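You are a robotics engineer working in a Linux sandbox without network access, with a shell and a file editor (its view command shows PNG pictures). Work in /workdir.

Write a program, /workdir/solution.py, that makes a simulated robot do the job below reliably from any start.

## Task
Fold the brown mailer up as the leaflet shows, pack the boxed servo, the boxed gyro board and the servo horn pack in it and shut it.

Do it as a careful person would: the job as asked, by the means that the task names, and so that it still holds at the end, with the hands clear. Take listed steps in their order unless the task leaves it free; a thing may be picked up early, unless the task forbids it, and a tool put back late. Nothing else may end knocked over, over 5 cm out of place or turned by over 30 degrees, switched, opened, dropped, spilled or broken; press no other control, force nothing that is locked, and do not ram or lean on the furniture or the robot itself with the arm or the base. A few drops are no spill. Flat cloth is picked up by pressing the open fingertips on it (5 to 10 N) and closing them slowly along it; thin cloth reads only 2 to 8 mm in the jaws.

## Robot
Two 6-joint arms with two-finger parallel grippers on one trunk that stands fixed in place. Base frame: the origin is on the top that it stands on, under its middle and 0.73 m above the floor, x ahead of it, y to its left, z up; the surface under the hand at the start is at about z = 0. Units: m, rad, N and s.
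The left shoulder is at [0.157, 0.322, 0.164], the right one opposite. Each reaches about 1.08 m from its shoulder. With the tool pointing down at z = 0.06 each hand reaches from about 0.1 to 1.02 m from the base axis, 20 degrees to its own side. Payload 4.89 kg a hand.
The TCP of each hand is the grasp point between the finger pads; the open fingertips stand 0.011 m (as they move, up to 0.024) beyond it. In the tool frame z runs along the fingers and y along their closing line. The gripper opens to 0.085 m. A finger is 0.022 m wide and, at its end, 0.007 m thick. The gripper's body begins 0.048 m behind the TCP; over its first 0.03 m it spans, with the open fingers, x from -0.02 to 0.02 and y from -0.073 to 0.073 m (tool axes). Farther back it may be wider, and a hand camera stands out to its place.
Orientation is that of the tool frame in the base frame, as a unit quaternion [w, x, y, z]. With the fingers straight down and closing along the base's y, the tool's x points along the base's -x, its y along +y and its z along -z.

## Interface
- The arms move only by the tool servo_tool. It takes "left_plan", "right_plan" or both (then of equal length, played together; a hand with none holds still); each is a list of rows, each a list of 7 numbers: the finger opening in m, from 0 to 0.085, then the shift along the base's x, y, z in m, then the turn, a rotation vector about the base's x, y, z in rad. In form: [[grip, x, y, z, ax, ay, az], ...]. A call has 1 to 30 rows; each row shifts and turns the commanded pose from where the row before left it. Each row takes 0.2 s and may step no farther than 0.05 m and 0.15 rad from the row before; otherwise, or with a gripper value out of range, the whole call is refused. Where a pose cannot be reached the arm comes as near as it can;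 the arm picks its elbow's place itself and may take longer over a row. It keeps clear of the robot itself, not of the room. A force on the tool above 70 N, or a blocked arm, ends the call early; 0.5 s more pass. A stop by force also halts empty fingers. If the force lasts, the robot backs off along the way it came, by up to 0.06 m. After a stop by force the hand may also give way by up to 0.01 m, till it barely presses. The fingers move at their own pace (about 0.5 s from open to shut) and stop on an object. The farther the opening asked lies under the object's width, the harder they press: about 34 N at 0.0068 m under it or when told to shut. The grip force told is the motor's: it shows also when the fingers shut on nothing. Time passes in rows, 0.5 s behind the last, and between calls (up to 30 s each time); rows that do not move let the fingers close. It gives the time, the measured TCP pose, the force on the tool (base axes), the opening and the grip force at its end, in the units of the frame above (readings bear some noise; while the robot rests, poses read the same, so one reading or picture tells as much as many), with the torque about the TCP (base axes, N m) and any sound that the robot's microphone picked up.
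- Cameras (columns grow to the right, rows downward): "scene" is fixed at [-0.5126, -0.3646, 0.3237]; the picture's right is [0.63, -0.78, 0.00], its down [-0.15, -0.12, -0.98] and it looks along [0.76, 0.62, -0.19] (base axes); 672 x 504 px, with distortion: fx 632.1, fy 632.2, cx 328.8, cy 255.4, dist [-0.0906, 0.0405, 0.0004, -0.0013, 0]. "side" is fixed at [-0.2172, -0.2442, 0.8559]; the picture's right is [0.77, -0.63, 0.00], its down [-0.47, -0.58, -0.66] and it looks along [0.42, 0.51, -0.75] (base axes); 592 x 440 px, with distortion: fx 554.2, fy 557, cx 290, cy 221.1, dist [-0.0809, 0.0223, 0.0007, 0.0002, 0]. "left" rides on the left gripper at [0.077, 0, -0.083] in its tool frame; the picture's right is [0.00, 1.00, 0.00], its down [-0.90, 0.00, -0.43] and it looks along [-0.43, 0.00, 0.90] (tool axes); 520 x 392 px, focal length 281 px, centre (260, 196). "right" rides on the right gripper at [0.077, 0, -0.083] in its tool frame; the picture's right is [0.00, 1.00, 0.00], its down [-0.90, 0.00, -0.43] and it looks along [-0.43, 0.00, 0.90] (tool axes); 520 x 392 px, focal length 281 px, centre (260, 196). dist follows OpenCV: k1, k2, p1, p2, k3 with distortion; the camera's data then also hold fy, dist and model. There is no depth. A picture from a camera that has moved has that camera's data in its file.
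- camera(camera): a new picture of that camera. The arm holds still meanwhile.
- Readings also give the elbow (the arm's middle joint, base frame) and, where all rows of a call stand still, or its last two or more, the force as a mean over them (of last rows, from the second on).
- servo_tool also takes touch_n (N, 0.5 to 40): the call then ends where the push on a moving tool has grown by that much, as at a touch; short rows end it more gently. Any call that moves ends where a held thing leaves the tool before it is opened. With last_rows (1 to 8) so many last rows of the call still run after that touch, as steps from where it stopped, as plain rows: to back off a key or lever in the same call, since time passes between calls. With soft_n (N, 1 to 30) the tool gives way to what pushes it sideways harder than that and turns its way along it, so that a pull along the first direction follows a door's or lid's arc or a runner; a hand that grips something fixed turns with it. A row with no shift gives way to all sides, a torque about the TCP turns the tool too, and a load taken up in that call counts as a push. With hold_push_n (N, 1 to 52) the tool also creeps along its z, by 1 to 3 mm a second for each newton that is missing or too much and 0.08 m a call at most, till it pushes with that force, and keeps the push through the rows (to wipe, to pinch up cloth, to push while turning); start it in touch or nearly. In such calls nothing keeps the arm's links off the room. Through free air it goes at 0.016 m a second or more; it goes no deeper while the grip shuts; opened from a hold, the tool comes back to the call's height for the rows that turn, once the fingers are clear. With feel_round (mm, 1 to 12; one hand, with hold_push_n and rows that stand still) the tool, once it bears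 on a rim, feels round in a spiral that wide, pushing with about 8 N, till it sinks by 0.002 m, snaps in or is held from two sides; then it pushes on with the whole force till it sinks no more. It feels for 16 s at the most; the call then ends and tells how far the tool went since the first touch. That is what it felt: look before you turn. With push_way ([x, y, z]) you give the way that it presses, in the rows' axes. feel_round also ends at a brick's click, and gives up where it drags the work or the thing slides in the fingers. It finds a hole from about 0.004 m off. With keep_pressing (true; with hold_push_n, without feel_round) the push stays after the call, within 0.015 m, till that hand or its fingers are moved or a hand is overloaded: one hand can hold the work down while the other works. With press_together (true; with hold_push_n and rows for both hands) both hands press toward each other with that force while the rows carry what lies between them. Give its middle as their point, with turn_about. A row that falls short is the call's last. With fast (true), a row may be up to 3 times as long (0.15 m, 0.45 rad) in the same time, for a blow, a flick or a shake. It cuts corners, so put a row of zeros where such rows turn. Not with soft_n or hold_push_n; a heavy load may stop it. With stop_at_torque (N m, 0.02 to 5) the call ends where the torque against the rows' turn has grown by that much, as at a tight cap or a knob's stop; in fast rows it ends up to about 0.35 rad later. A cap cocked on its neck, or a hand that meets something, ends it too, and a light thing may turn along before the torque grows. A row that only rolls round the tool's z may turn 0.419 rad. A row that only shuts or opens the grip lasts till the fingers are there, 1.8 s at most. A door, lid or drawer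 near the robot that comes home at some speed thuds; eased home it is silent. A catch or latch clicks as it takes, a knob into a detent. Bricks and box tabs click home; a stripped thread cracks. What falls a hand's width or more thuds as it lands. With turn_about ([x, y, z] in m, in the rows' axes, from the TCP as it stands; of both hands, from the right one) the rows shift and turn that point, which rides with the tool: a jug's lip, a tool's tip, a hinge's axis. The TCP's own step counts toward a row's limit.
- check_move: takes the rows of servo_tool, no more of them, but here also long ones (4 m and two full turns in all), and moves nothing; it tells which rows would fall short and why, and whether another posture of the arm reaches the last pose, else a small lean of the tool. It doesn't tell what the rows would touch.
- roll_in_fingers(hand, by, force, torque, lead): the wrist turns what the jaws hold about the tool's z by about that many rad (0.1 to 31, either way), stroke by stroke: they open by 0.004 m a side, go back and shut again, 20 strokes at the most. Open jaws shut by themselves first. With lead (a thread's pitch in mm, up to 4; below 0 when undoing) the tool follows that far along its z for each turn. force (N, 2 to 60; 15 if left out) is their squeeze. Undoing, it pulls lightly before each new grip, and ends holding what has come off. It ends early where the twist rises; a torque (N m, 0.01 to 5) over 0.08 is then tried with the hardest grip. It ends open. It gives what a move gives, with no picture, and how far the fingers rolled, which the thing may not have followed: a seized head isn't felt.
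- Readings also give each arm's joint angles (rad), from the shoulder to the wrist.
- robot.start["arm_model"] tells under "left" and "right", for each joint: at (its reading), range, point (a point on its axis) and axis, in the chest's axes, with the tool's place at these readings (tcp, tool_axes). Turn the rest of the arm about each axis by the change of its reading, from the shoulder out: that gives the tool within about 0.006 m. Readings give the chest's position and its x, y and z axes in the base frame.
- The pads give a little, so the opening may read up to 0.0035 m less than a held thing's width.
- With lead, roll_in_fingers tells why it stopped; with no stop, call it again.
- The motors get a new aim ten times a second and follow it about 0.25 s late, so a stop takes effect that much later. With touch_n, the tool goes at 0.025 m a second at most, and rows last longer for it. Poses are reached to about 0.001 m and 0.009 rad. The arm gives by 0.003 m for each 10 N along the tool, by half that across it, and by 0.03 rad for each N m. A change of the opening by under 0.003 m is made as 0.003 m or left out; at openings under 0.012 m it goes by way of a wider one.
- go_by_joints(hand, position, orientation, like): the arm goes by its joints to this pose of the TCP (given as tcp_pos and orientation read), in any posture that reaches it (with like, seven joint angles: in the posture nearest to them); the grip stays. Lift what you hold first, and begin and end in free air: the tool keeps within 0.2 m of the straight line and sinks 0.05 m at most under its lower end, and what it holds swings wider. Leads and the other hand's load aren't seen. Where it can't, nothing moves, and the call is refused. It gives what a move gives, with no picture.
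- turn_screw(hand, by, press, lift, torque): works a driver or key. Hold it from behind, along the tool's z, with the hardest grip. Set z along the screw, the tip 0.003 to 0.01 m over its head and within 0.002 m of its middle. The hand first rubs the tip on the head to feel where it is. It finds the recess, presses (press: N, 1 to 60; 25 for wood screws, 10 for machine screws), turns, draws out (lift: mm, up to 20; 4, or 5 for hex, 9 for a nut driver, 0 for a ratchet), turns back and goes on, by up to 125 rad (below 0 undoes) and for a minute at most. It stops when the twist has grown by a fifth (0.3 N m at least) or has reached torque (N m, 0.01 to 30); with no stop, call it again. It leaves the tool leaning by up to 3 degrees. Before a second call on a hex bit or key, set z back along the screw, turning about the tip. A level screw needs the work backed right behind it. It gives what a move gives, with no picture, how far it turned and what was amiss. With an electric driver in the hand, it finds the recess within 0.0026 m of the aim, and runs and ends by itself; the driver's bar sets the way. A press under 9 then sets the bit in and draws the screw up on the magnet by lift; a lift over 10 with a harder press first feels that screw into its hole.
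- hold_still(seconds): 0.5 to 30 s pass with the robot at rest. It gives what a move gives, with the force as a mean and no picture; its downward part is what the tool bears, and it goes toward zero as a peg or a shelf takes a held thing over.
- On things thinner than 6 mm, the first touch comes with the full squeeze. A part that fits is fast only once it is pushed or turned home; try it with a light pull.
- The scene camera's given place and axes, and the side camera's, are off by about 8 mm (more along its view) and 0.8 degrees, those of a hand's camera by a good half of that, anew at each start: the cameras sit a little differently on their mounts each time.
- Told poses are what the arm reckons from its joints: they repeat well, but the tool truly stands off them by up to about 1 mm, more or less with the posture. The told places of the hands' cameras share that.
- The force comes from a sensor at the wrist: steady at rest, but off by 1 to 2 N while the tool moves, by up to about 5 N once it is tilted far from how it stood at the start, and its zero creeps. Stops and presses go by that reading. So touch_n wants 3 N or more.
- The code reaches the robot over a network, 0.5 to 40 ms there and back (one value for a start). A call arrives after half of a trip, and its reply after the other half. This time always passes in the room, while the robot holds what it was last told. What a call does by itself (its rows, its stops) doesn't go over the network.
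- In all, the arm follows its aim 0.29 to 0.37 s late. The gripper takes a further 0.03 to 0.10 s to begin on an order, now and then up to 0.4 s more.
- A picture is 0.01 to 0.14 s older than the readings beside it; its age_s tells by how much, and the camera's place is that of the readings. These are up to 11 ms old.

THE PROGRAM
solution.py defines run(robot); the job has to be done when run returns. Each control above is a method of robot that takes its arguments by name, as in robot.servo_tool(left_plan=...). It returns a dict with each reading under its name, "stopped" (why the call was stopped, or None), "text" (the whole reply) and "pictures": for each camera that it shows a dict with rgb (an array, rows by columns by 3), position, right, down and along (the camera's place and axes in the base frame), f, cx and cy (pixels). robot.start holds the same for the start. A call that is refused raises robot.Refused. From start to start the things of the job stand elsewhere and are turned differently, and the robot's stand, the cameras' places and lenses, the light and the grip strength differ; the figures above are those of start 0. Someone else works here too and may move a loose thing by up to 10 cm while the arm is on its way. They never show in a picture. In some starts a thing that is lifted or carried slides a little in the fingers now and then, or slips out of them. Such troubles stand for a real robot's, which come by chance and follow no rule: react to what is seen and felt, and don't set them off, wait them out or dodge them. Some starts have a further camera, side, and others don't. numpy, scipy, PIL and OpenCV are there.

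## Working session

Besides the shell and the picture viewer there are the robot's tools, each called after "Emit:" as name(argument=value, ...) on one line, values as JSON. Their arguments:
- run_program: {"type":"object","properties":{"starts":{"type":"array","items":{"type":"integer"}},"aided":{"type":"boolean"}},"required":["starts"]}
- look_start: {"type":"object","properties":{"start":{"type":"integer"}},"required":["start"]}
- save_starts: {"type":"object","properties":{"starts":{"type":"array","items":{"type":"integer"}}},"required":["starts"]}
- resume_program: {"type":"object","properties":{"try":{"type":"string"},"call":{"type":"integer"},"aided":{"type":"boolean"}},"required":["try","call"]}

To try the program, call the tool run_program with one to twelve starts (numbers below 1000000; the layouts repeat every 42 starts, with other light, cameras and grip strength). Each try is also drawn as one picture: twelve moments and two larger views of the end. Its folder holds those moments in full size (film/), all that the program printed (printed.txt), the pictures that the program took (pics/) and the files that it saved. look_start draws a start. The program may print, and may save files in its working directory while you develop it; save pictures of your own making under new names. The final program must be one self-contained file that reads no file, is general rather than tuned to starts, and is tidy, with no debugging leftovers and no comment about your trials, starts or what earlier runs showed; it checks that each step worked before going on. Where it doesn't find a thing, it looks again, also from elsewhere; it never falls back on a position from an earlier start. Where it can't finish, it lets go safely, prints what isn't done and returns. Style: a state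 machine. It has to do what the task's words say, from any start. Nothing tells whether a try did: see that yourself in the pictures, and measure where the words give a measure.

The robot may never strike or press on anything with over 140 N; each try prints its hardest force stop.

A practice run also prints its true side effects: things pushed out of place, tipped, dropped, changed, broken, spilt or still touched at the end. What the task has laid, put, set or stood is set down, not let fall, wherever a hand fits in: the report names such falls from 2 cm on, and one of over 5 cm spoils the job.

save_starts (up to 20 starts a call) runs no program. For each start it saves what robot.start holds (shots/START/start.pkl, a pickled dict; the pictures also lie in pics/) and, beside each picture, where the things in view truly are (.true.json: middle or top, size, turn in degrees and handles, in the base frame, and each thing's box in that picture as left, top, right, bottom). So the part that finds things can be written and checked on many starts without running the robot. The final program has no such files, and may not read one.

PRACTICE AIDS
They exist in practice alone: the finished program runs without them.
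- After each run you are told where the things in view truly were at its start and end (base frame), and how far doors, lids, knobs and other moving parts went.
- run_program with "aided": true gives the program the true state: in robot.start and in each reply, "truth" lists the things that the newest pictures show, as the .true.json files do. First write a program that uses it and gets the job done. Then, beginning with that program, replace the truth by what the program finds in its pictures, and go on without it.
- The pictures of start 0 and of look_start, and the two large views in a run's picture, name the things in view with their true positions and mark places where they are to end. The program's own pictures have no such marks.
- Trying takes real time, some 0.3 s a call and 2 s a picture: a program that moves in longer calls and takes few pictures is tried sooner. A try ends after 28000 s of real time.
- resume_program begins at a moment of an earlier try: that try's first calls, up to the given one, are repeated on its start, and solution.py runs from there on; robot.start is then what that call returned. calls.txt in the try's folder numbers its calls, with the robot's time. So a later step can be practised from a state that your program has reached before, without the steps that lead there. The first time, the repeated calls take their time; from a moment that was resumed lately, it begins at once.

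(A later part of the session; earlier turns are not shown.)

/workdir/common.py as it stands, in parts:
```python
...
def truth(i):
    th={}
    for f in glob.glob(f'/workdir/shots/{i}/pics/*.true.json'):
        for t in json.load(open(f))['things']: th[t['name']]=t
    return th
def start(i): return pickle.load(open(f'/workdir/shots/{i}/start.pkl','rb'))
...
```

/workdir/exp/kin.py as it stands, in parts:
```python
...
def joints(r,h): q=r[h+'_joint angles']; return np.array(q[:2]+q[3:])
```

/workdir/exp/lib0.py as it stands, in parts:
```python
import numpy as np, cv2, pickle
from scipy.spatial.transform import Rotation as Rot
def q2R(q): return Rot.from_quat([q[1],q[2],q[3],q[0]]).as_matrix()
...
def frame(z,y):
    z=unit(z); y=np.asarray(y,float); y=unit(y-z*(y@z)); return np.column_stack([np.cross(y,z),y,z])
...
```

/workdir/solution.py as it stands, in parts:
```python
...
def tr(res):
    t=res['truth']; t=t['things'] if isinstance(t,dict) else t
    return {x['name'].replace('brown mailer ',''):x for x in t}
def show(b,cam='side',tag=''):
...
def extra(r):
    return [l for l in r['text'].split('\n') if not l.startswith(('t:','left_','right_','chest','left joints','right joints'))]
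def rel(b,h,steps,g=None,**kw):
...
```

```bash
cd /workdir; python3 - <<'EOF'
from common import *
exec(open('exp/lib0.py').read()); exec(open('exp/kin.py').read())
import collections
names=collections.Counter()
for i in range(42):
    t=truth(i); s=start(i)
    for k in t: names[k]+=1
    f=lambda n:(np.round(t[n]['centre'][:2],2).tolist(),int(t[n].get('yaw',0))) if n in t else None
    print(i,'leaf',f('mailer leaflet'),'sw',f('light switch rocker') and f('light switch rocker')[0],'door',f('door lever') and f('door lever')[0],'L',np.round(s['left_tcp_pos'],2),np.round(joints(s,'left'),1),'R',np.round(s['right_tcp_pos'],2),np.round(joints(s,'right'),1))
print([k for k in names if 'brown' not in k])
EOF
```

```text
0 leaf ([0.51, 0.22], -92) sw [0.73, 0.35] door [0.77, 0.76] L [0.42 0.59 0.34] [-0.8 -0.3  1.8  1.6  1.6 -0.8] R [0.47 0.08 0.26] [0.7 0.4 1.4 1.7 1.6 0.7]
1 leaf None sw None door None L [ 0.47 -0.08  0.24] [0.7 0.3 1.4 1.8 1.6 0.7] R [ 0.52 -0.61  0.25] [-0.7  0.   1.8  1.8  1.6 -0.7]
2 leaf ([0.53, 0.26], -91) sw None door [0.77, 0.76] L [0.48 0.64 0.34] [-0.8 -0.1  1.7  1.6  1.6 -0.8] R [0.47 0.07 0.24] [0.7 0.3 1.4 1.8 1.6 0.7]
3 leaf ([0.47, 0.18], -88) sw [0.68, 0.4] door [0.72, 0.81] L [0.44 0.49 0.32] [-0.5 -0.3  1.9  1.6  1.6 -0.5] R [0.38 0.06 0.31] [0.7 0.2 1.5 1.7 1.6 0.7]
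4 leaf None sw None door None L [ 0.47 -0.06  0.24] [0.7 0.3 1.5 1.8 1.6 0.7] R [ 0.32 -0.79  0.28] [-1.3 -0.1  1.9  1.7  1.6 -1.3]
5 leaf None sw None door None L [ 0.47 -0.05  0.29] [0.6 0.3 1.4 1.7 1.6 0.6] R [ 0.47 -0.64  0.29] [-0.8 -0.1  1.8  1.7  1.6 -0.8]
6 leaf ([0.54, 0.12], -81) sw [0.73, 0.35] door [0.77, 0.76] L [0.48 0.54 0.26] [-0.6 -0.2  1.9  1.8  1.6 -0.6] R [0.39 0.01 0.34] [0.7 0.1 1.5 1.6 1.6 0.7]
7 leaf ([0.52, 0.34], -91) sw [0.73, 0.45] door None L [0.39 0.58 0.27] [-0.8 -0.3  2.1  1.7  1.6 -0.8] R [0.39 0.04 0.31] [0.7 0.1 1.5 1.7 1.6 0.7]
8 leaf ([0.55, 0.2], -99) sw None door None L [0.39 0.53 0.28] [-0.7 -0.4  2.1  1.7  1.6 -0.7] R [0.38 0.05 0.29] [0.7 0.2 1.5 1.7 1.6 0.7]
9 leaf ([0.48, 0.27], -99) sw [0.68, 0.4] door [0.72, 0.81] L [0.49 0.63 0.28] [-0.7 -0.1  1.8  1.7  1.6 -0.7] R [0.38 0.07 0.27] [0.8 0.2 1.5 1.7 1.6 0.8]
10 leaf ([0.52, 0.29], -92) sw None door None L [0.39 0.52 0.32] [-0.7 -0.4  2.   1.6  1.6 -0.7] R [0.47 0.07 0.28] [0.7 0.3 1.4 1.7 1.6 0.7]
11 leaf None sw None door None L [ 0.38 -0.06  0.29] [0.7 0.2 1.5 1.7 1.6 0.7] R [ 0.3  -0.78  0.24] [-1.3 -0.2  2.   1.8  1.6 -1.3]
12 leaf ([0.56, 0.22], -73) sw [0.73, 0.35] door [0.77, 0.76] L [0.45 0.58 0.27] [-0.7 -0.2  2.   1.7  1.6 -0.7] R [ 0.56 -0.02  0.27] [0.5 0.3 1.4 1.7 1.6 0.5]
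13 leaf ([0.5, 0.12], -92) sw [0.73, 0.35] door [0.77, 0.76] L [0.52 0.55 0.31] [-0.5 -0.1  1.7  1.7  1.6 -0.5] R [0.38 0.07 0.31] [0.8 0.2 1.5 1.6 1.6 0.8]
14 leaf ([0.57, 0.11], -86) sw None door None L [0.43 0.52 0.28] [-0.6 -0.3  2.   1.7  1.6 -0.6] R [0.47 0.04 0.24] [0.6 0.3 1.5 1.8 1.6 0.6]
15 leaf None sw None door None L [ 0.47 -0.06  0.27] [0.6 0.3 1.4 1.7 1.6 0.6] R [ 0.28 -0.76  0.28] [-1.3 -0.3  2.   1.7  1.6 -1.3]
16 leaf ([0.53, 0.28], -88) sw [0.73, 0.35] door [0.77, 0.76] L [0.61 0.45 0.31] [-0.3  0.1  1.6  1.7  1.6 -0.3] R [0.47 0.01 0.28] [0.6 0.2 1.5 1.7 1.6 0.6]
17 leaf ([0.54, 0.12], -101) sw [0.73, 0.35] door [0.77, 0.76] L [0.44 0.57 0.32] [-0.7 -0.3  1.9  1.6  1.6 -0.7] R [0.39 0.03 0.31] [0.7 0.1 1.5 1.7 1.6 0.7]
18 leaf ([0.56, 0.21], -73) sw None door None L [0.38 0.51 0.27] [-0.7 -0.4  2.1  1.7  1.6 -0.7] R [0.39 0.04 0.33] [0.7 0.1 1.5 1.6 1.6 0.7]
19 leaf ([0.55, 0.21], -105) sw [0.73, 0.4] door None L [0.43 0.54 0.25] [-0.7 -0.3  2.1  1.8  1.6 -0.7] R [0.47 0.09 0.26] [0.7 0.4 1.3 1.7 1.6 0.7]
20 leaf None sw None door None L [ 0.56 -0.02  0.32] [0.5 0.4 1.2 1.6 1.6 0.5] R [ 0.28 -0.76  0.29] [-1.3 -0.2  1.9  1.7  1.6 -1.3]
21 leaf None sw None door None L [ 0.47 -0.06  0.26] [0.6 0.3 1.4 1.8 1.6 0.6] R [ 0.45 -0.62  0.28] [-0.8 -0.2  1.9  1.7  1.6 -0.8]
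22 leaf ([0.54, 0.19], -105) sw None door None L [0.37 0.47 0.24] [-0.6 -0.5  2.2  1.7  1.6 -0.6] R [0.47 0.08 0.34] [0.7 0.3 1.2 1.5 1.6 0.7]
23 leaf None sw None door None L [0.56 0.06 0.32] [0.4 0.3 1.4 1.6 1.6 0.4] R [ 0.64 -0.47  0.24] [-0.3  0.2  1.6  1.8  1.6 -0.3]
24 leaf ([0.53, 0.14], -81) sw [0.73, 0.45] door None L [0.43 0.5  0.28] [-0.6 -0.3  2.   1.7  1.6 -0.6] R [0.47 0.05 0.3 ] [0.6 0.3 1.4 1.7 1.6 0.6]
25 leaf ([0.52, 0.36], -87) sw [0.73, 0.45] door [0.77, 0.86] L [0.52 0.59 0.32] [-0.6 -0.   1.7  1.6  1.6 -0.6] R [0.39 0.02 0.34] [0.7 0.1 1.5 1.6 1.6 0.7]
26 leaf ([0.52, 0.33], -92) sw [0.73, 0.45] door None L [0.4  0.56 0.25] [-0.8 -0.3  2.1  1.7  1.6 -0.8] R [0.47 0.08 0.24] [0.7 0.4 1.4 1.8 1.6 0.7]
27 leaf ([0.57, 0.18], -79) sw None door None L [0.33 0.5  0.3 ] [-0.8 -0.6  2.1  1.5  1.6 -0.8] R [0.38 0.06 0.33] [0.8 0.2 1.4 1.6 1.6 0.7]
28 leaf ([0.58, 0.15], -92) sw None door None L [0.58 0.56 0.28] [-0.5  0.1  1.7  1.7  1.6 -0.5] R [ 0.48 -0.01  0.3 ] [0.5 0.2 1.5 1.7 1.6 0.5]
29 leaf None sw None door None L [ 0.47 -0.03  0.28] [0.6 0.3 1.5 1.7 1.6 0.6] R [ 0.31 -0.79  0.27] [-1.3 -0.1  1.9  1.7  1.6 -1.3]
30 leaf ([0.57, 0.21], -81) sw None door None L [0.44 0.65 0.24] [-0.9 -0.1  2.   1.8  1.6 -0.9] R [0.47 0.01 0.26] [0.6 0.2 1.5 1.8 1.6 0.6]
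31 leaf None sw None door None L [ 0.47 -0.09  0.25] [0.7 0.4 1.4 1.8 1.6 0.7] R [ 0.29 -0.77  0.26] [-1.3 -0.2  2.   1.8  1.6 -1.3]
32 leaf ([0.46, 0.09], -89) sw [0.68, 0.4] door [0.72, 0.81] L [0.43 0.49 0.3 ] [-0.6 -0.3  2.   1.6  1.6 -0.6] R [0.38 0.06 0.33] [0.7 0.2 1.4 1.6 1.6 0.7]
33 leaf None sw None door None L [ 0.47 -0.04  0.26] [0.6 0.3 1.5 1.7 1.6 0.6] R [ 0.29 -0.77  0.26] [-1.3 -0.2  2.   1.8  1.6 -1.3]
34 leaf ([0.56, 0.24], -75) sw None door None L [0.43 0.46 0.26] [-0.5 -0.3  2.1  1.7  1.6 -0.5] R [0.47 0.09 0.29] [0.7 0.4 1.3 1.6 1.6 0.7]
35 leaf None sw None door None L [ 0.47 -0.08  0.23] [0.7 0.4 1.4 1.8 1.6 0.7] R [ 0.3  -0.77  0.31] [-1.3 -0.2  1.8  1.6  1.6 -1.3]
36 leaf ([0.51, 0.31], -96) sw None door [0.72, 0.81] L [0.39 0.57 0.28] [-0.8 -0.4  2.   1.7  1.6 -0.8] R [0.47 0.09 0.26] [0.7 0.4 1.4 1.7 1.6 0.7]
37 leaf ([0.54, 0.17], -92) sw [0.73, 0.35] door None L [0.36 0.51 0.33] [-0.7 -0.5  2.   1.5  1.6 -0.7] R [0.47 0.09 0.33] [0.7 0.4 1.2 1.6 1.6 0.7]
38 leaf ([0.54, 0.26], -80) sw [0.73, 0.35] door None L [0.4  0.44 0.33] [-0.5 -0.4  2.   1.5  1.6 -0.5] R [0.47 0.02 0.32] [0.6 0.2 1.4 1.6 1.6 0.6]
39 leaf ([0.56, 0.18], -83) sw None door [0.77, 0.76] L [0.39 0.53 0.27] [-0.7 -0.4  2.1  1.7  1.6 -0.7] R [ 0.47 -0.01  0.28] [0.5 0.2 1.5 1.7 1.6 0.5]
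40 leaf ([0.57, 0.07], -97) sw [0.73, 0.35] door None L [0.39 0.51 0.3 ] [-0.7 -0.4  2.   1.6  1.6 -0.7] R [0.47 0.02 0.3 ] [0.6 0.2 1.4 1.7 1.6 0.6]
41 leaf ([0.54, 0.18], -83) sw [0.73, 0.35] door [0.77, 0.76] L [0.47 0.58 0.32] [-0.7 -0.2  1.8  1.6  1.6 -0.7] R [0.47 0.03 0.3 ] [0.6 0.3 1.4 1.6 1.6 0.6]
['boxed servo', 'boxed gyro board', 'servo horn pack', 'mailer leaflet', 'door lever', 'light switch rocker']
```

```bash
mkdir -p /workdir/parts; cd /workdir/parts; cat > p1_geometry.py <<'EOF'
"""Fold a mailer, pack three boxed parts in it and shut it, with two arms.

Lengths are in metres in the base frame. Places on the mailer are in millimetres in its own
frame: X to its right, Y toward the lid, Z up, from the middle of its base.
"""
from functools import lru_cache

import cv2
import numpy as np
from scipy.optimize import least_squares
from scipy.spatial import cKDTree
from scipy.spatial.transform import Rotation

MM = 0.001
DEG = np.pi / 180
UP = np.array([0.0, 0.0, 1.0])
HANDS = ("left", "right")


class Trouble(Exception):
    """A step did not work."""


# ---------------------------------------------------------------- geometry

def unit(v):
    v = np.asarray(v, float)
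    return v / np.linalg.norm(v)


def turn(rotvec):
    return cv2.Rodrigues(np.asarray(rotvec, float))[0]


def turn_between(first, second):
    return Rotation.from_matrix(second @ first.T).as_rotvec()


def wrap(angle):
    return (angle + np.pi) % (2 * np.pi) - np.pi


def heading(angle):
    return np.array([np.cos(angle), np.sin(angle), 0.0])


def other(hand):
    return "left" if hand == "right" else "right"


def tool_axes(camera_side, lean=0.0, toward=0.0):
    """Fingers down with the camera toward one heading, then the wrist leant toward another."""
    x = heading(camera_side)
    upright = np.column_stack([x, np.cross(-UP, x), -UP])
    return turn(lean * heading(toward + np.pi / 2)) @ upright


def dots(a, b, step):
    count = max(2, int(np.ceil(np.linalg.norm(np.subtract(b, a)) / step)) + 1)
    return np.linspace(a, b, count)


def fill_outline(outline, step):
    """Points along the rim of a polygon and on a grid within it."""
    outline = np.asarray(outline, np.float32)
    rim = [dots(a, b, step)[:-1] for a, b in zip(outline, np.roll(outline, -1, 0))]
    low, high = outline.min(0), outline.max(0)
    grid = [(x, y) for x in np.arange(low[0], high[0], step) for y in np.arange(low[1], high[1], step)
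            if cv2.pointPolygonTest(outline, (float(x), float(y)), True) > step / 2]
    return np.vstack(rim + [np.reshape(grid, (-1, 2))])


# ---------------------------------------------------------------- the mailer

CARD = 3.0
WALL_Y = 56.5
EAR_X = 90.0
SIDE_X = 93.2
LID_Y = 119.6
WING_X = 82.0
FLAP_Y = 229.1
FRONT_EDGE = -118.5
FLAP_EDGE = 285.0
SIDE_EDGE = 222.0


def mirrored(half):
    return half + [(-x, y) for x, y in reversed(half)]


def panel_table():
    """Each panel's parent, a point of its crease, the way it extends and its flat outline."""
    table = {
        "base": (None, (0, 0), (0, 0), mirrored([(SIDE_X, -WALL_Y), (SIDE_X, WALL_Y)])),
        "front": ("base", (0, -WALL_Y), (0, -1),
                  mirrored([(3, -109), (8, -112.5), (10, FRONT_EDGE), (EAR_X, FRONT_EDGE), (EAR_X, -WALL_Y)])),
        "back": ("base", (0, WALL_Y), (0, 1), mirrored([(EAR_X, WALL_Y), (EAR_X, LID_Y)])),
        "lid": ("back", (0, LID_Y), (0, 1), mirrored([(WING_X, LID_Y), (WING_X, FLAP_Y)])),
        "flap": ("lid", (0, FLAP_Y), (0, 1),
                 mirrored([(77, FLAP_Y), (77, 265), (75, 274), (68, 282), (57, FLAP_EDGE)])),
    }
    ear = [(EAR_X, 59), (137, 59), (140, 62), (140, 102), (117, 115), (EAR_X, 117)]
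    wing = [(WING_X, 120.5), (100, 126), (113, 136), (125, 150), (135, 166), (135, 203), (WING_X, 222)]
    for side, s in (("left", -1), ("right", 1)):
        for name, parent, crease, outline in (
                ("front ear", "front", EAR_X, [(x, -y) for x, y in ear]),
                ("back ear", "back", EAR_X, ear),
                ("wing", "lid", WING_X, wing),
                ("outer", "base", SIDE_X, [(SIDE_X, -57.5), (156.3, -57.5), (156.3, 57.5), (SIDE_X, 57.5)]),
                ("top", side + " outer", 156.3, [(156.3, -53.5), (163.1, -53.5), (163.1, 53.5), (156.3, 53.5)]),
                ("inner", side + " top", 163.1, [(163.1, -53.5), (SIDE_EDGE, -51), (SIDE_EDGE, 51), (163.1, 53.5)])):
            table[f"{side} {name}"] = (parent, (s * crease, 0), (s, 0), [(s * x, y) for x, y in outline])
    return table


PANELS = panel_table()
PANEL_DOTS = {name: fill_outline(panel[3], 10.0) for name, panel in PANELS.items()}
SIDES = {"left": -1, "right": 1}


def panel_frames(folds):
    """For fold angles in degrees, the turn and shift that take each panel from flat to its place."""
    frames = {}
    for name, (parent, crease, way, _) in PANELS.items():
        if parent is None:
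            frames[name] = (np.eye(3), np.zeros(3))
            continue
        pivot = np.array([*crease, CARD / 2])
        fold = turn(np.array([way[1], -way[0], 0.0]) * folds.get(name, 0.0) * DEG)
        axes, shift = frames[parent]
        frames[name] = (axes @ fold, axes @ (pivot - fold @ pivot) + shift)
    return frames


def on_panel(folds, name, flat_point):
    axes, shift = panel_frames(folds)[name]
    return axes @ np.asarray(flat_point, float) + shift


class Mailer:
    """Where the mailer lies and how far each crease is folded."""

    def __init__(self, centre, yaw, folds=None):
        self.centre = np.array([centre[0], centre[1], 0.0])
        self.yaw = float(yaw)
        self.folds = dict(folds or {})

    @property
    def axes(self):
        return turn(self.yaw * UP)

    def world(self, points):
        return self.centre + np.asarray(points, float) @ self.axes.T * MM

    def local(self, points):
        return (np.asarray(points, float) - self.centre) @ self.axes / MM

    def tool(self, camera_side, lean=0.0, toward=0.0):
        """Tool axes from headings and a lean in degrees, in the mailer's frame."""
        return tool_axes(self.yaw + camera_side * DEG, lean * DEG, self.yaw + toward * DEG)

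    def cloud(self, without=(), **folds):
        frames = panel_frames({**self.folds, **folds})
        parts = [np.column_stack([flat, np.full(len(flat), CARD / 2)]) @ frames[name][0].T + frames[name][1]
                 for name, flat in PANEL_DOTS.items() if name not in without]
        return self.world(np.vstack(parts))
EOF
cat > p2_arms.py <<'EOF'


# ---------------------------------------------------------------- the arms' build

SHOULDER = np.array([0.06, -0.42, 0.164])
MIRROR = np.diag([1.0, -1.0, 1.0])
UPPER_ARM, FOREARM, WRIST_SIDE, WRIST_LINK, TOOL_LENGTH = 0.425, 0.392, 0.134, 0.1, 0.242
JOINT_LOW = np.array([-2.9, -1.55, 0.2, -1.05, 0.3, -2.98])
JOINT_HIGH = np.array([2.9, 1.85, 2.8, 4.65, 2.84, 2.98])
CAMERA_PLACE = np.array([0.077, 0.0, -0.083])
CAMERA_AXES = np.column_stack([[0, 1, 0], unit([-0.9026, 0, -0.4305]), unit([-0.4305, 0, 0.9026])])
WIDE_OPEN = 0.085


def foot_of(hand):
    return SHOULDER * [1, -1 if hand == "left" else 1, 0]


def tip_length(opening):
    """How far the fingertips stand beyond the TCP."""
    return np.sqrt(0.0575 ** 2 - (opening / 2 - 0.0057) ** 2) - 0.033


def tip_pose(tip, axes, opening=0.0):
    """The TCP pose that puts the middle between the fingertips at tip."""
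    return np.asarray(tip) - axes[:, 2] * tip_length(opening), axes


def solve_joints(hand, pose):
    """Joint angles for a TCP pose with the elbow up, or None."""
    place, axes = pose
    if hand == "left":
        place, axes = MIRROR @ place, MIRROR @ axes @ MIRROR
    z = axes[:, 2]
    wrist = place - TOOL_LENGTH * z - SHOULDER
    reach = np.hypot(wrist[0], wrist[1])
    if reach < WRIST_SIDE + 0.03:
        return None
    pan = wrap(np.arctan2(wrist[1], wrist[0]) - np.arcsin(WRIST_SIDE / reach))
    ahead, aside = heading(pan), heading(pan + np.pi / 2)
    bend = np.arccos(np.clip(z @ aside, -0.999, 0.999))
    link = np.cross(z, aside) / np.sin(bend)
    end = wrist - WRIST_LINK * link
    out, high = end @ ahead, end[2]
    cosine = (out ** 2 + high ** 2 - UPPER_ARM ** 2 - FOREARM ** 2) / (2 * UPPER_ARM * FOREARM)
    if abs(cosine) > 1:
        return None
    elbow = np.arccos(cosine)
    lift = np.arctan2(out, high) - np.arctan2(FOREARM * np.sin(elbow), UPPER_ARM + FOREARM * cosine)
    pitch = (lift + elbow - np.arctan2(-link[2], link @ ahead) + 1.335) % (2 * np.pi) - 1.335
    roll = np.arctan2(np.cross(axes[:, 0], link) @ z, -link @ axes[:, 0])
    joints = np.array([pan, lift, elbow, pitch, bend, roll])
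    return joints if np.all((joints > JOINT_LOW) & (joints < JOINT_HIGH)) else None


def skeleton(hand, joints):
    """The TCP pose, and the rows shoulder, sideways axis, elbow, forearm's end, wrist centre."""
    pan, lift, elbow, pitch, bend, roll = joints
    ahead, aside = heading(pan), heading(pan + np.pi / 2)

    def raised(angle):
        return np.sin(angle) * ahead + np.cos(angle) * UP

    middle = SHOULDER + UPPER_ARM * raised(lift)
    end = middle + FOREARM * raised(lift + elbow)
    link = raised(lift + elbow - pitch + np.pi / 2)
    across = raised(lift + elbow - pitch + np.pi)
    wrist = end + WRIST_SIDE * aside + WRIST_LINK * link
    z = np.cos(bend) * aside + np.sin(bend) * across
    normal = np.sin(bend) * aside - np.cos(bend) * across
    x = -np.cos(roll) * link + np.sin(roll) * normal
    y = np.sin(roll) * link + np.cos(roll) * normal
    place, axes = wrist + TOOL_LENGTH * z, np.column_stack([x, y, z])
    bones = np.array([SHOULDER, aside, middle, end, wrist])
    if hand == "left":
        return (MIRROR @ place, MIRROR @ axes @ MIRROR), bones @ MIRROR
    return (place, axes), bones


def balls(a, b, radius, step):
    centres = dots(a, b, step)
    return np.column_stack([centres, np.full(len(centres), radius)])


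@lru_cache(maxsize=None)
def hand_balls(opening_mm):
    """The gripper and its camera as balls (x, y, z, radius) in the tool frame."""
    half, tip = opening_mm * MM / 2, tip_length(opening_mm * MM)
    swing = 0.699 - np.arcsin((half - 0.0057) / 0.0575)
    crank = (0.0306 + 0.0317 * np.cos(swing - 0.119), -0.0835 + 0.0317 * np.sin(swing - 0.119))
    knuckle = (half + 0.0255, tip - 0.051)
    parts = [balls((0, 0, -0.138), (0, 0, -0.102), 0.0385, 0.018), [[0.082, 0, -0.094, 0.025], [0.05, 0, -0.12, 0.02]]]
    for x, a, b, radius in (
            (0.007, (half + 0.0035, tip - 0.004), (half + 0.0035, tip - 0.036), 0.004),
            (0.006, (half + 0.006, tip - 0.036), knuckle, 0.007),
            (0.006, knuckle, crank, 0.007),
            (0.006, crank, (0.0306, -0.0835), 0.008),
            (0.012, (0.0132, -0.0775), (half + 0.0065, tip - 0.0445), 0.0075)):
        parts += [balls((u * x, v * a[0], a[1]), (u * x, v * b[0], b[1]), radius, 0.011)
                  for u in (-1, 1) for v in (-1, 1)]
    return np.vstack(parts)


def place_hand(pose, opening):
    shape = hand_balls(round(opening / MM))
    return np.column_stack([pose[0] + shape[:, :3] @ pose[1].T, shape[:, 3]])


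def spread(a, b, radius, count):
    share = np.linspace(0, 1, count)[:, None]
    return np.hstack([a + share * (b - a), np.full((count, 1), radius)])


class Body:
    """One arm in one posture, as groups of balls."""

    def __init__(self, hand, joints, opening):
        pose, (shoulder, aside, middle, end, wrist) = skeleton(hand, joints)
        z = pose[1][:, 2]
        self.upper = np.vstack([spread(shoulder - 0.1 * UP, shoulder + 0.02 * UP, 0.061, 5),
                                spread(shoulder + 0.038 * aside, shoulder + 0.158 * aside, 0.061, 5),
                                spread(shoulder + 0.138 * aside, middle + 0.138 * aside, 0.052, 14)])
        self.fore = np.vstack([spread(middle + 0.027 * aside, middle + 0.147 * aside, 0.056, 5),
                               spread(middle + 0.007 * aside, end + 0.007 * aside, 0.041, 14)])
        self.wrist = np.vstack([spread(end - 0.013 * aside, end + WRIST_SIDE * aside, 0.041, 7),
                                spread(end + WRIST_SIDE * aside, wrist, 0.041, 5),
                                spread(wrist - 0.02 * z, wrist + 0.1 * z, 0.041, 6)])
        self.hand = place_hand(pose, opening)
        self.links = np.vstack([self.fore, self.wrist])


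def gap(a, b):
    return (cdist(a[:, :3], b[:, :3]) - a[:, 3:] - b[:, 3]).min()


POLE = np.vstack([balls((0, 0, 0.01), (0, 0, 0.065), 0.056, 0.02), balls((0, 0, 0.1), (-0.167, 0, 0.8), 0.028, 0.02)])
ROOM_LOW, ROOM_HIGH = np.array([-0.33, -0.92]), np.array([0.67, 0.8])


class Surroundings:
    """Tells how much room an arm has, beyond the margins that it should keep."""

    def __init__(self, hand, opening, neighbour=None, cloud=None, margin=0.012):
        self.hand, self.opening, self.neighbour, self.margin = hand, opening, neighbour, margin
        self.tree = cKDTree(cloud) if cloud is not None and len(cloud) else None

    def gaps(self, joints):
        body = Body(self.hand, joints, self.opening)
        moving = np.vstack([body.links, body.hand])
        whole = np.vstack([body.upper, moving])
        found = {
            "itself": min(gap(np.vstack([body.wrist, body.hand]), body.upper) - 0.04, gap(body.hand, body.fore) - 0.02),
            "pole": gap(moving, POLE) - 0.008,
            "table": (body.links[:, 2] - body.links[:, 3]).min() - 0.02,
            "room": min((whole[:, :2] - whole[:, 3:] - ROOM_LOW).min(), (ROOM_HIGH - whole[:, :2] - whole[:, 3:]).min()),
            "low": (body.hand[:, 2] - body.hand[:, 3]).min() - self.margin,
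        }
        if self.neighbour is not None:
            near = self.neighbour
            found["arm"] = min(gap(whole, near.upper) - 0.04, gap(body.upper, np.vstack([near.links, near.hand])) - 0.04,
                               gap(moving, near.links) - 0.025, gap(body.links, near.hand) - 0.025)
            found["hand"] = gap(body.hand, near.hand) - 0.008
        if self.tree is not None:
            found["things"] = (self.tree.query(whole[:, :3], distance_upper_bound=0.15)[0] - whole[:, 3]).min() - self.margin
        return found

    def room(self, joints, ignore=()):
        if joints is None:
            return -1.0
        return min(value for name, value in self.gaps(joints).items() if name not in ignore)

    def room_at(self, pose, ignore=()):
        return self.room(solve_joints(self.hand, pose), ignore)


JOINT_WEIGHT = np.array([0.7, 0.7, 0.55, 0.3, 0.28, 0.1])


def joint_distance(a, b):
    return np.linalg.norm((b - a) * JOINT_WEIGHT, axis=-1)


def joint_line(a, b, step):
    return np.linspace(a, b, int(joint_distance(a, b) / step) + 2)


def plan_path(space, start, goal, rounds=1500):
    """Postures that lead from start to goal through free space (two trees grown together), or None."""
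    rng = np.random.default_rng(1)
    allowed = {name: min(0.0, value - 0.001, space.gaps(goal)[name] - 0.001) for name, value in space.gaps(start).items()}

    def clear(joints):
        return all(value >= allowed[name] for name, value in space.gaps(joints).items())

    def free(a, b):
        return all(clear(joints) for joints in rng.permutation(joint_line(a, b, 0.012)[1:]))

    def grow(tree, aim, far):
        nearest = int(np.argmin(joint_distance(np.array([node for node, _ in tree]), aim)))
        node = tree[nearest][0]
        share = min(1.0, far / max(joint_distance(node, aim), 1e-6))
        new = node + share * (aim - node)
        if not free(node, new):
            return None
        tree.append((new, nearest))
        return new

    def branch(tree):
        nodes, index = [], len(tree) - 1
        while index is not None:
            node, index = tree[index]
            nodes.append(node)
        return nodes

    if free(start, goal):
        return [start, goal]
    slack = np.array([0.4, 0.6, 0.6, 0.6, 0.5, 0.6])
    low = np.maximum(np.minimum(start, goal) - slack, JOINT_LOW)
    high = np.minimum(np.maximum(start, goal) + slack, JOINT_HIGH)
    trees = [[(start, None)], [(goal, None)]]
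    for count in range(rounds):
        new = grow(trees[count % 2], rng.uniform(low, high), 0.15)
        if new is not None and grow(trees[1 - count % 2], new, np.inf) is not None:
            path = branch(trees[0])[::-1] + branch(trees[1])[1:]
            break
    else:
        return None
    path = [path[0]] + [joints for a, b in zip(path, path[1:]) for joints in joint_line(a, b, 0.06)[1:]]
    short = [start]
    while len(path) > 1:
        skip = next(k for k in range(len(path) - 1, 0, -1) if k == 1 or free(path[0], path[k]))
        path = path[skip:]
        short.append(path[0])
    return short


# ---------------------------------------------------------------- driving the arms

class Arms:
    """Moves the hands and keeps the newest readings."""

    def __init__(self, robot):
        self.robot = robot
        self.reading = robot.start
        self.grip = {hand: WIDE_OPEN for hand in HANDS}

    def pose(self, hand):
        w, x, y, z = self.reading[hand + "_orientation"]
        return np.array(self.reading[hand + "_tcp_pos"]), Rotation.from_quat([x, y, z, w]).as_matrix()

    def opening(self, hand):
        return float(np.clip(self.reading[hand + "_opening"], 0.0, WIDE_OPEN))

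    def tip(self, hand):
        place, axes = self.pose(hand)
        return place + axes[:, 2] * tip_length(self.opening(hand))

    def force(self, hand):
        return np.array(self.reading[hand + "_wrist_force"])

    def joints(self, hand):
        return np.delete(self.reading[hand + "_joint angles"], 2)

    def body(self, hand):
        return Body(hand, self.joints(hand), self.opening(hand))

    def play(self, hand, rows, **options):
        """Runs rows of (opening, shift, turn); tells whether they ran without a stop."""
        plan = [[float(opening), *map(float, shift), *map(float, rotvec)] for opening, shift, rotvec in rows]
        for first in range(0, len(plan), 30):
            self.reading = self.robot.servo_tool(**{hand + "_plan": plan[first:first + 30]}, **options)
            if self.reading["stopped"]:
                return False
        return True

    def follow(self, hand, poses, step=0.02, openings=None, **options):
        """Goes through the poses in straight rows of at most this step."""
        rows, (place, axes) = [], self.pose(hand)
        for index, pose in enumerate(poses):
            if openings is not None:
                self.grip[hand] = openings[index]
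            shift, rotvec = pose[0] - place, turn_between(axes, pose[1])
            count = int(max(np.linalg.norm(shift) / step, np.linalg.norm(rotvec) / min(0.14, 12 * step))) + 1
            rows += [(self.grip[hand], shift / count, rotvec / count)] * count
            place, axes = pose
        return self.play(hand, rows, **options)

    def shift(self, hand, by, step=0.02, **options):
        place, axes = self.pose(hand)
        return self.follow(hand, [(place + by, axes)], step, **options)

    def stand(self, hand, rows=2, **options):
        return self.play(hand, [(self.grip[hand], np.zeros(3), np.zeros(3))] * rows, **options)

    def set_grip(self, hand, opening, rows=2):
        if abs(opening - self.grip[hand]) > 1e-4:
            self.grip[hand] = opening
            self.stand(hand, rows)

    def miss(self, hand, pose):
        place, axes = self.pose(hand)
        return np.linalg.norm(place - pose[0]) + 0.1 * np.linalg.norm(turn_between(axes, pose[1]))

    def wait(self, seconds):
        self.reading = self.robot.hold_still(seconds=float(seconds))

    def travel(self, hand, pose, cloud, margin=0.015):
        """Goes to a pose along a planned way through free space."""
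        goal = solve_joints(hand, pose)
        space = Surroundings(hand, self.opening(hand), self.body(other(hand)), cloud, margin)
        for _ in range(3):
            path = None if goal is None else plan_path(space, self.joints(hand), goal)
            if path is None:
                raise Trouble(f"no free way for the {hand} hand")
            poses = []
            for a, b in zip(path, path[1:]):
                poses += [skeleton(hand, joints)[0] for joints in joint_line(a, b, 0.03)[1:]]
                poses.append(poses[-1])
            self.follow(hand, poses[:-1], 0.045)
            if self.miss(hand, pose) < 0.006:
                return
        raise Trouble(f"the {hand} hand did not get to its place")
EOF
sed -i 's/^from scipy.spatial.transform import Rotation/from scipy.spatial.distance import cdist\nfrom scipy.spatial.transform import Rotation/' p1_geometry.py
cd ..; cat > exp/t1.py <<'EOF'
import time
exec(open('parts/p1_geometry.py').read()); exec(open('parts/p2_arms.py').read())
from common import start
for i in (0,23,5):
    a=Arms(type('R',(),{'start':start(i)}))
    for h in HANDS:
        p=a.pose(h); q=a.joints(h); k=skeleton(h,q)[0]
        print(np.round(solve_joints(h,p)-q,3),np.round(k[0]-p[0],4),np.round(turn_between(k[1],p[1]),3))
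rng=np.random.default_rng(0)
for _ in range(3):
    q=rng.uniform(JOINT_LOW,JOINT_HIGH)*[.5,.3,1,1,1,1]; r=solve_joints('left',skeleton('left',q)[0]); print(None if r is None else np.round(r-q,4))
m=Mailer((0.27,0),0,{'back':90}); s=Surroundings('right',0.0,a.body('left'),m.cloud())
t=time.time()
for _ in range(100): g=s.gaps(a.joints('right'))
print((time.time()-t)*10,'ms',g,len(hand_balls(0)),len(m.cloud()),tip_length(0),tip_length(0.06),tip_length(0.085))
EOF
PYTHONPATH=. python3 exp/t1.py
```

```text
Traceback (most recent call last):
  File "/workdir/exp/t1.py", line 2, in <module>
    exec(open('parts/p1_geometry.py').read()); exec(open('parts/p2_arms.py').read())
    ~~~~^^^^^^^^^^^^^^^^^^^^^^^^^^^^^^^^^^^^^
  File "<string>", line 8, in <module>
ModuleNotFoundError: No module named 'cv2'
```

```bash
cd /workdir; echo $PYTHONPATH; sed -i 's/^import time/import time,sys; sys.path.insert(0,".")/' exp/t1.py; python3 exp/t1.py
```

```text
[-0.002 -0.002  0.002  0.001 -0.     0.   ] [ 0.0007 -0.0002  0.0003] [ 0.    -0.001  0.002]
[-0. -0.  0. -0. -0. -0.] [ 0.0002  0.0001 -0.0001] [ 0.  0. -0.]
[ 0.001  0.001 -0.001  0.001 -0.     0.001] [0.0001 0.0009 0.0003] [-0.  0. -0.]
[-0.     0.001  0.001  0.     0.002 -0.   ] [0.0002 0.0004 0.0009] [-0.001  0.002 -0.   ]
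[-0.001 -0.     0.    -0.001 -0.    -0.001] [-0.0001 -0.0004  0.0003] [ 0.     0.001 -0.   ]
[ 0.001 -0.     0.     0.001 -0.    -0.001] [-0.0003 -0.0002  0.    ] [-0.001 -0.001  0.002]
None
[ 0. -0. -0.  0.  0. -0.]
[-0.  0.  0.  0.  0. -0.]
0.8020138740539551 ms {'itself': np.float64(0.08264891951695698), 'pole': np.float64(0.2855746675666806), 'table': np.float64(0.3685281153553567), 'room': np.float64(0.15678739460502203), 'low': np.float64(0.2513034853067202), 'arm': np.float64(0.24184808982795944), 'hand': np.float64(0.4467998348593882), 'things': np.float64(inf)} 106 1496 0.0242167807552994 0.019112954243642725 0.011181557238286656
```

```bash
cd /workdir; cat > exp/dev.py <<'EOF'


# ---- development helpers
def truth_of(res):
    t = res['truth']; t = t['things'] if isinstance(t, dict) else t
    return {x['name'].replace('brown mailer ', ''): x for x in t}
def short(n): return n.replace('front wall','front').replace('back wall','back').replace('tuck flap','flap').replace('outer wall','outer').replace('inner wall','inner').replace('wall top','top').replace('lid wing','wing')
def notes(r): return [l[:170] for l in r['text'].split('\n') if l and not l.startswith(('t:', 'left_', 'right_', 'chest', 'left joints', 'right joints','stops so far'))]
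class Dev:
    def __init__(s, robot):
        s.robot = robot; s.arms = Arms(robot); s.m = None; s.calls = 0
        for h in HANDS: s.arms.grip[h] = 0.0 if s.arms.opening(h) < 0.002 else round(s.arms.opening(h), 3)
    def see(s, tag='', cams=('side',), update=True):
        t = {}
        for c in cams: t.update(truth_of(s.robot.camera(camera=c)))
        f = {short(k): v['now'] for k, v in t.items() if 'now' in v and short(k) in PANELS}
        pose = None
        for k in ('front wall', 'back wall'):
            if k in t and 'brown mailer' not in t:
                a = np.array(t[k]['axis']); yaw = np.arctan2(a[1], a[0]) + (np.pi if k == 'front wall' else 0)
                pose = (np.array(t[k]['pivot']) + turn(yaw * UP)[:, 1] * (0.0565 if k == 'front wall' else -0.0565), yaw)
        if 'brown mailer' in t: pose = (t['brown mailer']['centre'], t['brown mailer']['yaw'] * DEG)
        if update or s.m is None:
            old = s.m.folds if s.m else {}
            if pose: s.m = Mailer(*pose, {**old, **f})
            else: s.m.folds.update(f)
        print('SEE', tag, None if pose is None else (np.round(pose[0], 3).tolist(), round(pose[1] / DEG, 1)), t.get('brown mailer', {}).get('tilt'), {k: v for k, v in f.items() if abs(v) > 0.9})
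        return t
    def rep(s, h, tag=''):
        a = s.arms
        print(' ', tag, h[0], 'tip', np.round(s.m.local(a.tip(h)), 1), 'F', np.round(a.force(h) @ s.m.axes, 1), 'Fo', np.round(a.force(other(h)) @ s.m.axes, 1), 'w', a.reading[h + '_opening'], 't', a.reading['t'], notes(a.reading) or '')
    def P(s, x, y, z, R, w=0.0): return tip_pose(s.m.world([x, y, z]), R, w)
    def go(s, h, pose, back=0.09, w=None, **folds):
        """travel to a pose backed off along the tool, then straight in"""
        a = s.arms
        if w is not None: a.set_grip(h, w, 3)
        pre = (pose[0] - pose[1][:, 2] * back, pose[1])
        a.travel(h, pre, s.m.cloud(**folds))
        if back: a.follow(h, [pose], 0.025)
    def out(s, h, by=0.09): s.arms.shift(h, -s.arms.pose(h)[1][:, 2] * by, 0.03)
    def hold(s, h, x, y, R, force=25):
        a = s.arms
        s.go(h, s.P(x, y, 14, R), 0.1, 0.0)
        a.shift(h, -0.02 * UP, 0.004, touch_n=5)
        a.stand(h, 6, hold_push_n=force, keep_pressing=True, push_way=[0, 0, -1]); s.rep(h, 'hold')
    def park(s, h):
        side = 1 if h == 'left' else -1
        s.arms.travel(h, (np.array([0.42, side * 0.45, 0.36]), tool_axes(np.pi)), s.m.cloud())
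    def best_hold(s, h, spots, folder, leans, towards, cams, clouds=None):
        """folder: list of (pose, opening)"""
        bodies = [Body(other(h), solve_joints(other(h), p), w) for p, w in folder]; best = (-9,)
        cloud = s.m.cloud(without=('base',)); cloud = cloud[cloud[:, 2] > 0.008]
        spaces = [Surroundings(h, 0.0, b, cloud if i == 0 else None, 0.002) for i, b in enumerate(bodies)]
        for x, y in spots:
            for lean in leans:
                for to in towards:
                    for cam in cams:
                        R = s.m.tool(to + cam, lean, to); q = solve_joints(h, s.P(x, y, 3, R))
                        if q is None: continue
                        r = min(min(sp.room(q, ('low',)) for sp in spaces), 0.02) - lean * 1e-4
                        if r > best[0]: best = (r, x, y, R, lean, to, cam)
        print('holder', h, [np.round(v, 3) for v in best if np.ndim(v) == 0])
        return best[1:4]
EOF
cat > exp/f1.py <<'EOF'
def lift_edge(d, h, edge, inward, R, force, length):
    """edge: mailer xy of the panel's edge; inward: heading (deg, mailer) toward the crease"""
    a, m = d.arms, d.m; w = 0.05
    n = m.axes @ heading(inward * DEG); e = m.world([*edge, 0]); Z = np.zeros(3)
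    R1 = turn(4 * DEG * UP) @ R
    d.go(h, tip_pose(e - n * 0.02 + 0.012 * UP, R1, w), 0.1, w)
    a.shift(h, -0.02 * UP, 0.002, touch_n=4); d.rep(h, 'table')
    kw = dict(hold_push_n=force, push_way=list(map(float, n)))
    a.stand(h, 12, **kw); d.rep(h, 'pushed')
    rest = [(w, Z, Z)]
    a.play(h, [(w, UP * 0.001, -n * 2 * DEG)] * 3 + rest, **kw); d.rep(h, 'A up')
    a.play(h, [(w, Z, -UP * DEG)] * 8 + rest, **kw); d.rep(h, 'yaw')
    a.play(h, [(w, UP * 0.001, n * 2 * DEG)] * 6 + rest, **kw); d.rep(h, 'B up')
    a.play(h, [(w, Z, UP * DEG)] * 8 + rest, **kw); d.rep(h, 'yaw')
    return kw

def wall_push(theta, r, length, under):
    """(distance toward the crease from the crease, height) of the finger's leading lower edge"""
    t = theta * DEG
    if theta <= 90:
        return -length * np.cos(t) - 1.5 * np.sin(t), max(1.5 + length * np.sin(t) - under, 2)
    return -r * np.cos(t) - 1.5 * np.sin(t), 1.5 + r * np.sin(t) - 1.5 * np.cos(t)

def front_wall(d, h):
    a = d.arms; g = other(h)
    for cam in (-90, 90):
        R = d.m.tool(cam); keys = [(d.P(0, -138, 0, R, .05), .05), (d.P(0, -30, 30, R, .05), .05)]
        if all(solve_joints(h, p) is not None for p, _ in keys): break
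    x, y, Rh = d.best_hold(g, [(0, 35), (40, 35), (-40, 35)], keys, (20, 30, 40), range(0, 181, 30), (0, 90, 180, 270))
    d.hold(g, x, y, Rh, 30)
    lift_edge(d, h, (0, FRONT_EDGE), 90, R, 10, 62)
    d.see('walked', (h,), False)
    poses = []
    for th in list(range(25, 91, 5)) + list(range(95, 141, 5)) + [143]:
        u, z = wall_push(th, 48, 62, 15.5)
        poses.append(d.P(0, -WALL_Y + u - 11, z, R, .05))
    a.follow(h, poses[:4], 0.004); d.rep(h, '40'); d.see('40', (h,), False)
    a.follow(h, poses[4:], 0.006); d.rep(h, '143'); d.see('143', (h,), False)
    a.wait(20); d.rep(h, 'held')
    a.follow(h, poses[-2:12:-1] + [d.P(0, -100, 50, R, .05)], 0.012); d.out(h); d.out(g, 0.12)
    d.see('front done', (h,))

def carry(d, h, centre, yaw):
    a = d.arms
    for cam in (-90, 90):
        path = [Mailer(d.m.centre + s * (np.array([*centre, 0]) - d.m.centre), d.m.yaw + s * wrap(yaw - d.m.yaw)) for s in np.linspace(0, 1, 12)]
        poses = [tip_pose(k.world([0, -WALL_Y, 32]), k.tool(cam + 90), 0.003) for k in path]
        qs = [solve_joints(h, p) for p in poses]
        if all(q is not None for q in qs) and np.abs(np.diff(qs, axis=0)).max() < 1: break
    else: raise Trouble('carry')
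    d.go(h, poses[0], 0.09, 0.04); a.set_grip(h, 0.0, 3); d.rep(h, 'pinch')
    a.follow(h, poses, 0.015); a.set_grip(h, 0.04, 3); d.out(h)
    d.see('carried', (h,))

def run(robot):
    d = Dev(robot); d.see()
    d.park('left')
    front_wall(d, 'right')
    d.park('right')
    carry(d, 'left', (0.30, 0.05), np.pi)
EOF
cat > mk.sh <<'EOF'
#!/bin/bash
cd /workdir; cat parts/p1_geometry.py parts/p2_arms.py exp/dev.py "$@" > solution.py; python3 -m py_compile solution.py
EOF
chmod +x mk.sh; ./mk.sh exp/f1.py
```

```text
(no output)
```

Emit:
run_program(starts=[23], aided=true)

```text
start 23: the program ran to its end; ended at 104 s after 36 calls; force stops 0; side effects: none; picture: runs/017_start23/film.png
truly, at the start (base frame, m): brown mailer middle [0.271, -0.088, 0.002], turned 123.0 degrees; boxed servo middle [0.241, -0.355, 0.01], turned -131.0 degrees; brown mailer inside top [0.267, -0.09, 0.003], turned 123.0 degrees; boxed gyro board middle [0.056, 0.094, 0.009], turned 40.0 degrees; servo horn pack middle [0.261, 0.208, 0.009], turned -30.0 degrees; brown mailer front wall middle [0.344, -0.04, 0.002], turned to 0.0 degrees (shut 90.0, open 0.0); brown mailer left front ear middle [0.406, -0.137, 0.002], turned to -0.0 degrees (shut 90.0, open 0.0); brown mailer right front ear middle [0.28, 0.055, 0.002], turned to -0.0 degrees (shut 90.0, open 0.0); brown mailer left inner wall middle [0.377, -0.251, 0.002], turned to 0.0 degrees (shut 90.0, open 0.0); brown mailer left wall top middle [0.358, -0.222, 0.002], turned to 0.0 degrees (shut 90.0, open 0.0)
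truly, at the end (base frame, m): brown mailer middle [0.299, 0.049, 0.002], turned 180.0 degrees; boxed servo middle [0.241, -0.355, 0.01], turned -131.0 degrees; brown mailer inside top [0.299, 0.045, 0.003], turned 180.0 degrees; boxed gyro board middle [0.04, 0.084, 0.009], turned 23.0 degrees; servo horn pack middle [0.261, 0.208, 0.009], turned -30.0 degrees; brown mailer front wall middle [0.3, 0.109, 0.033], turned to 83.6 degrees (shut 90.0, open 0.0); brown mailer right front ear middle [0.185, 0.11, 0.032], turned to -1.1 degrees (shut 90.0, open 0.0); brown mailer left front ear middle [0.415, 0.109, 0.032], turned to -1.1 degrees (shut 90.0, open 0.0); brown mailer right outer wall middle [0.174, 0.05, 0.002], turned to 0.1 degrees (shut 90.0, open 0.0); brown mailer left outer wall middle [0.424, 0.048, 0.002], turned to 0.1 degrees (shut 90.0, open 0.0); brown mailer back wall middle [0.299, -0.039, 0.002], turned to 0.1 degrees (shut 90.0, open 0.0); brown mailer right wall top middle [0.139, 0.05, 0.002], turned to -0.0 degrees (shut 90.0, open 0.0); brown mailer left wall top middle [0.459, 0.048, 0.002], turned to -0.0 degrees (shut 90.0, open 0.0); brown mailer right back ear middle [0.184, -0.037, 0.002], turned to 0.2 degrees (shut 90.0, open 0.0); brown mailer left back ear middle [0.414, -0.038, 0.002], turned to 0.1 degrees (shut 90.0, open 0.0); brown mailer right inner wall middle [0.105, 0.05, 0.002], turned to -0.0 degrees (shut 90.0, open 0.0)
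truly, parts that move: brown mailer front wall turns from 90 (shut) to 0 (open) degrees: 0 at the start, 0 to 140.2 on the way, 83.6 at the end; brown mailer left front ear turns from 90 (shut) to 0 (open) degrees: -0 at the start, -10.9 to -0 on the way, -1.1 at the end; brown mailer right front ear turns from 90 (shut) to 0 (open) degrees: -0 at the start, -10.9 to -0 on the way, -1.1 at the end; brown mailer left inner wall turns from 90 (shut) to 0 (open) degrees: 0 at the start, 0 to 0 on the way, 0 at the end; brown mailer left wall top turns from 90 (shut) to 0 (open) degrees: 0 at the start, 0 to 0 on the way, -0 at the end; brown mailer right outer wall turns from 90 (shut) to 0 (open) degrees: -0 at the start, -0 to 0.1 on the way, 0.1 at the end; brown mailer right wall top turns from 90 (shut) to 0 (open) degrees: 0 at the start, 0 to 0 on the way, -0 at the end; brown mailer right inner wall turns from 90 (shut) to 0 (open) degrees: 0 at the start, 0 to 0 on the way, -0 at the end
SEE  ([0.271, -0.088, 0.002], 123.0) 0 {}
holder left [np.float64(0.016), np.int64(40), np.int64(35), np.int64(40), np.int64(0), np.int64(90)]
  hold l tip [40.  35.2  5. ] F [ 3.2 -0.2 28.6] Fo [-0.1  0.1 -0.1] w 0.0 t 23.8 
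  table r tip [ 1.000e-01 -1.395e+02 -0.000e+00] F [-0.1  0.3  0.5] Fo [ 2.9  0.2 29. ] w 0.0501 t 34.8 ["stopped in row 9 (right hand): the force on the tool changed by as much as was asked; the commanded pose now lies on the row's line, as far along as the tool got"]
  pushed r tip [  -0.4 -131.3    0.7] F [-0.2 -9.5  0. ] Fo [ 2.4  0.9 28.7] w 0.0501 t 37.9 
  A up r tip [   1.5 -130.6    3.3] F [-0.3 -9.  -1.5] Fo [ 2.5  1.3 28.7] w 0.0501 t 39.4 
  yaw r tip [   0.5 -129.6    3.5] F [ -4.5 -10.9  -1.1] Fo [ 2.4  2.2 28.6] w 0.0504 t 41.8 
  B up r tip [  -3.  -126.7    8.3] F [-0.9 -6.8 -2.3] Fo [ 1.9  4.2 28.6] w 0.0501 t 43.9 
  yaw r tip [  -2.4 -127.1   10.3] F [  0.9 -12.2  -0.3] Fo [ 1.4  5.1 28.4] w 0.0501 t 46.4 
SEE walked ([0.269, -0.091, 0.002], 122.0) 0 {'front': 17.3}
  40 r tip [  -0.5 -115.5   26.1] F [-1.8 -9.6  2.2] Fo [ 1.7  5.3 28.4] w 0.0501 t 48.9 
SEE 40 ([0.269, -0.091, 0.002], 122.0) 0 {'front': 37.3}
  143 r tip [  0.7 -29.3  33. ] F [ 0.3 -7.8  4.4] Fo [ 1.9  5.5 28.5] w 0.0504 t 53.8 
SEE 143 ([0.269, -0.091, 0.002], 122.0) 0 {'front': 139.2, 'right front ear': -7.7, 'left front ear': -7.7}
  held r tip [  0.7 -28.6  32.5] F [-0.  -6.3  3.9] Fo [ 1.3  5.1 28.3] w 0.0504 t 74.4 
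SEE front done ([0.269, -0.09, 0.002], 122.0) 0 {'right front ear': -1.1, 'front': 83.5, 'left front ear': -1.1}
  pinch l tip [ -0.2 -56.7  31.7] F [-0.1  0.1  0.6] Fo [-0.1  0.1 -0.1] w 0.0029 t 97.1 
SEE carried ([0.299, 0.049, 0.002], 180.0) 0 {'front': 83.6, 'right front ear': -1.1, 'left front ear': -1.1}
```

```bash
cd /workdir; sed -i '/^def run/,$d' exp/f1.py; cat > exp/f2.py <<'EOF'
def against(m, folds, panel, flat, R, w=0.0, face=-1, off=0.0):
    """pose whose fingertips just touch a face of the panel (face -1: the outside) by the flat point"""
    A, t = panel_frames({**m.folds, **folds})[panel]; n = m.axes @ A[:, 2] * face
    p = m.world(A @ np.array([*flat, 1.5]) + t)
    sup = 1.5 + off + 11 * abs(n @ R[:, 0]) + (7 + w * 500) * abs(n @ R[:, 1])
    return tip_pose(p + n * sup * MM, R, w)

def back_wall(d, h):
    a = d.arms; g = other(h); m = d.m
    R = m.tool(90); R2 = m.tool(90, 20, 90); R3 = m.tool(90, 50, 90)
    poses = []
    for th in list(range(8, 91, 4)):
        u, z = wall_push(th, 205, 228.5, 20)
        poses.append(d.P(0, WALL_Y - u + 11, z, R, .05))
    for th in range(94, 115, 4):
        poses.append(against(m, {'back': th}, 'back', (0, 56.5 + 205), m.tool(90, (th - 90), 90), .05))
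    keys = [(poses[0], .05), (poses[-1], .05), (against(m, {'back': 143}, 'back', (0, 98), R3), 0.0)]
    x, y, Rh = d.best_hold(g, [(0, -5)], keys, (22, 25), [-90], (0, 180))
    d.hold(g, x, y, Rh, 30)
    lift_edge(d, h, (0, FLAP_EDGE), -90, R, 5, 228)
    d.see('walked', (h,), False)
    a.follow(h, poses[:5], 0.005); d.rep(h, '24'); d.see('24', ('side',), False)
    a.follow(h, poses[5:], 0.012); d.rep(h, '114'); d.see('114', ('side',), False)
    a.wait(8)
    a.follow(h, poses[-2:11:-1], 0.02); a.shift(h, m.axes @ [0, 0.05, 0.02])
    d.see('stage 1', ('side', h))
    th0 = d.m.folds['back']
    d.go(h, against(m, {'back': th0}, 'back', (0, 98), R3, off=12), 0.0, 0.0) if 0 else None
    first = against(m, {'back': th0}, 'back', (0, 98), R3, off=10)
    a.set_grip(h, 0.0, 3)
    a.travel(h, (first[0] + m.axes @ [0, 0.05, 0.005], R3), d.m.cloud()); a.follow(h, [first], 0.015); d.rep(h, 'near')
    poses = [against(m, {'back': th}, 'back', (0, 98), R3) for th in list(np.arange(th0, 141, 5)) + [143]]
    a.follow(h, poses[:-5], 0.006); d.rep(h, '120'); d.see('120', ('side',), False)
    a.follow(h, poses[-5:], 0.004); d.rep(h, '143'); d.see('143', ('side', 'scene'), False)
    a.wait(20); d.rep(h, 'held')
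    a.follow(h, poses[-2:2:-1], 0.012); a.shift(h, m.axes @ [0, 0.09, 0.01]); d.out(g, 0.12)
    d.see('back done', ('side', g))

def run(robot):
    d = Dev(robot); d.see(cams=('left', 'side'))
    back_wall(d, 'right')
EOF
./mk.sh exp/f1.py exp/f2.py
```

```text
(no output)
```

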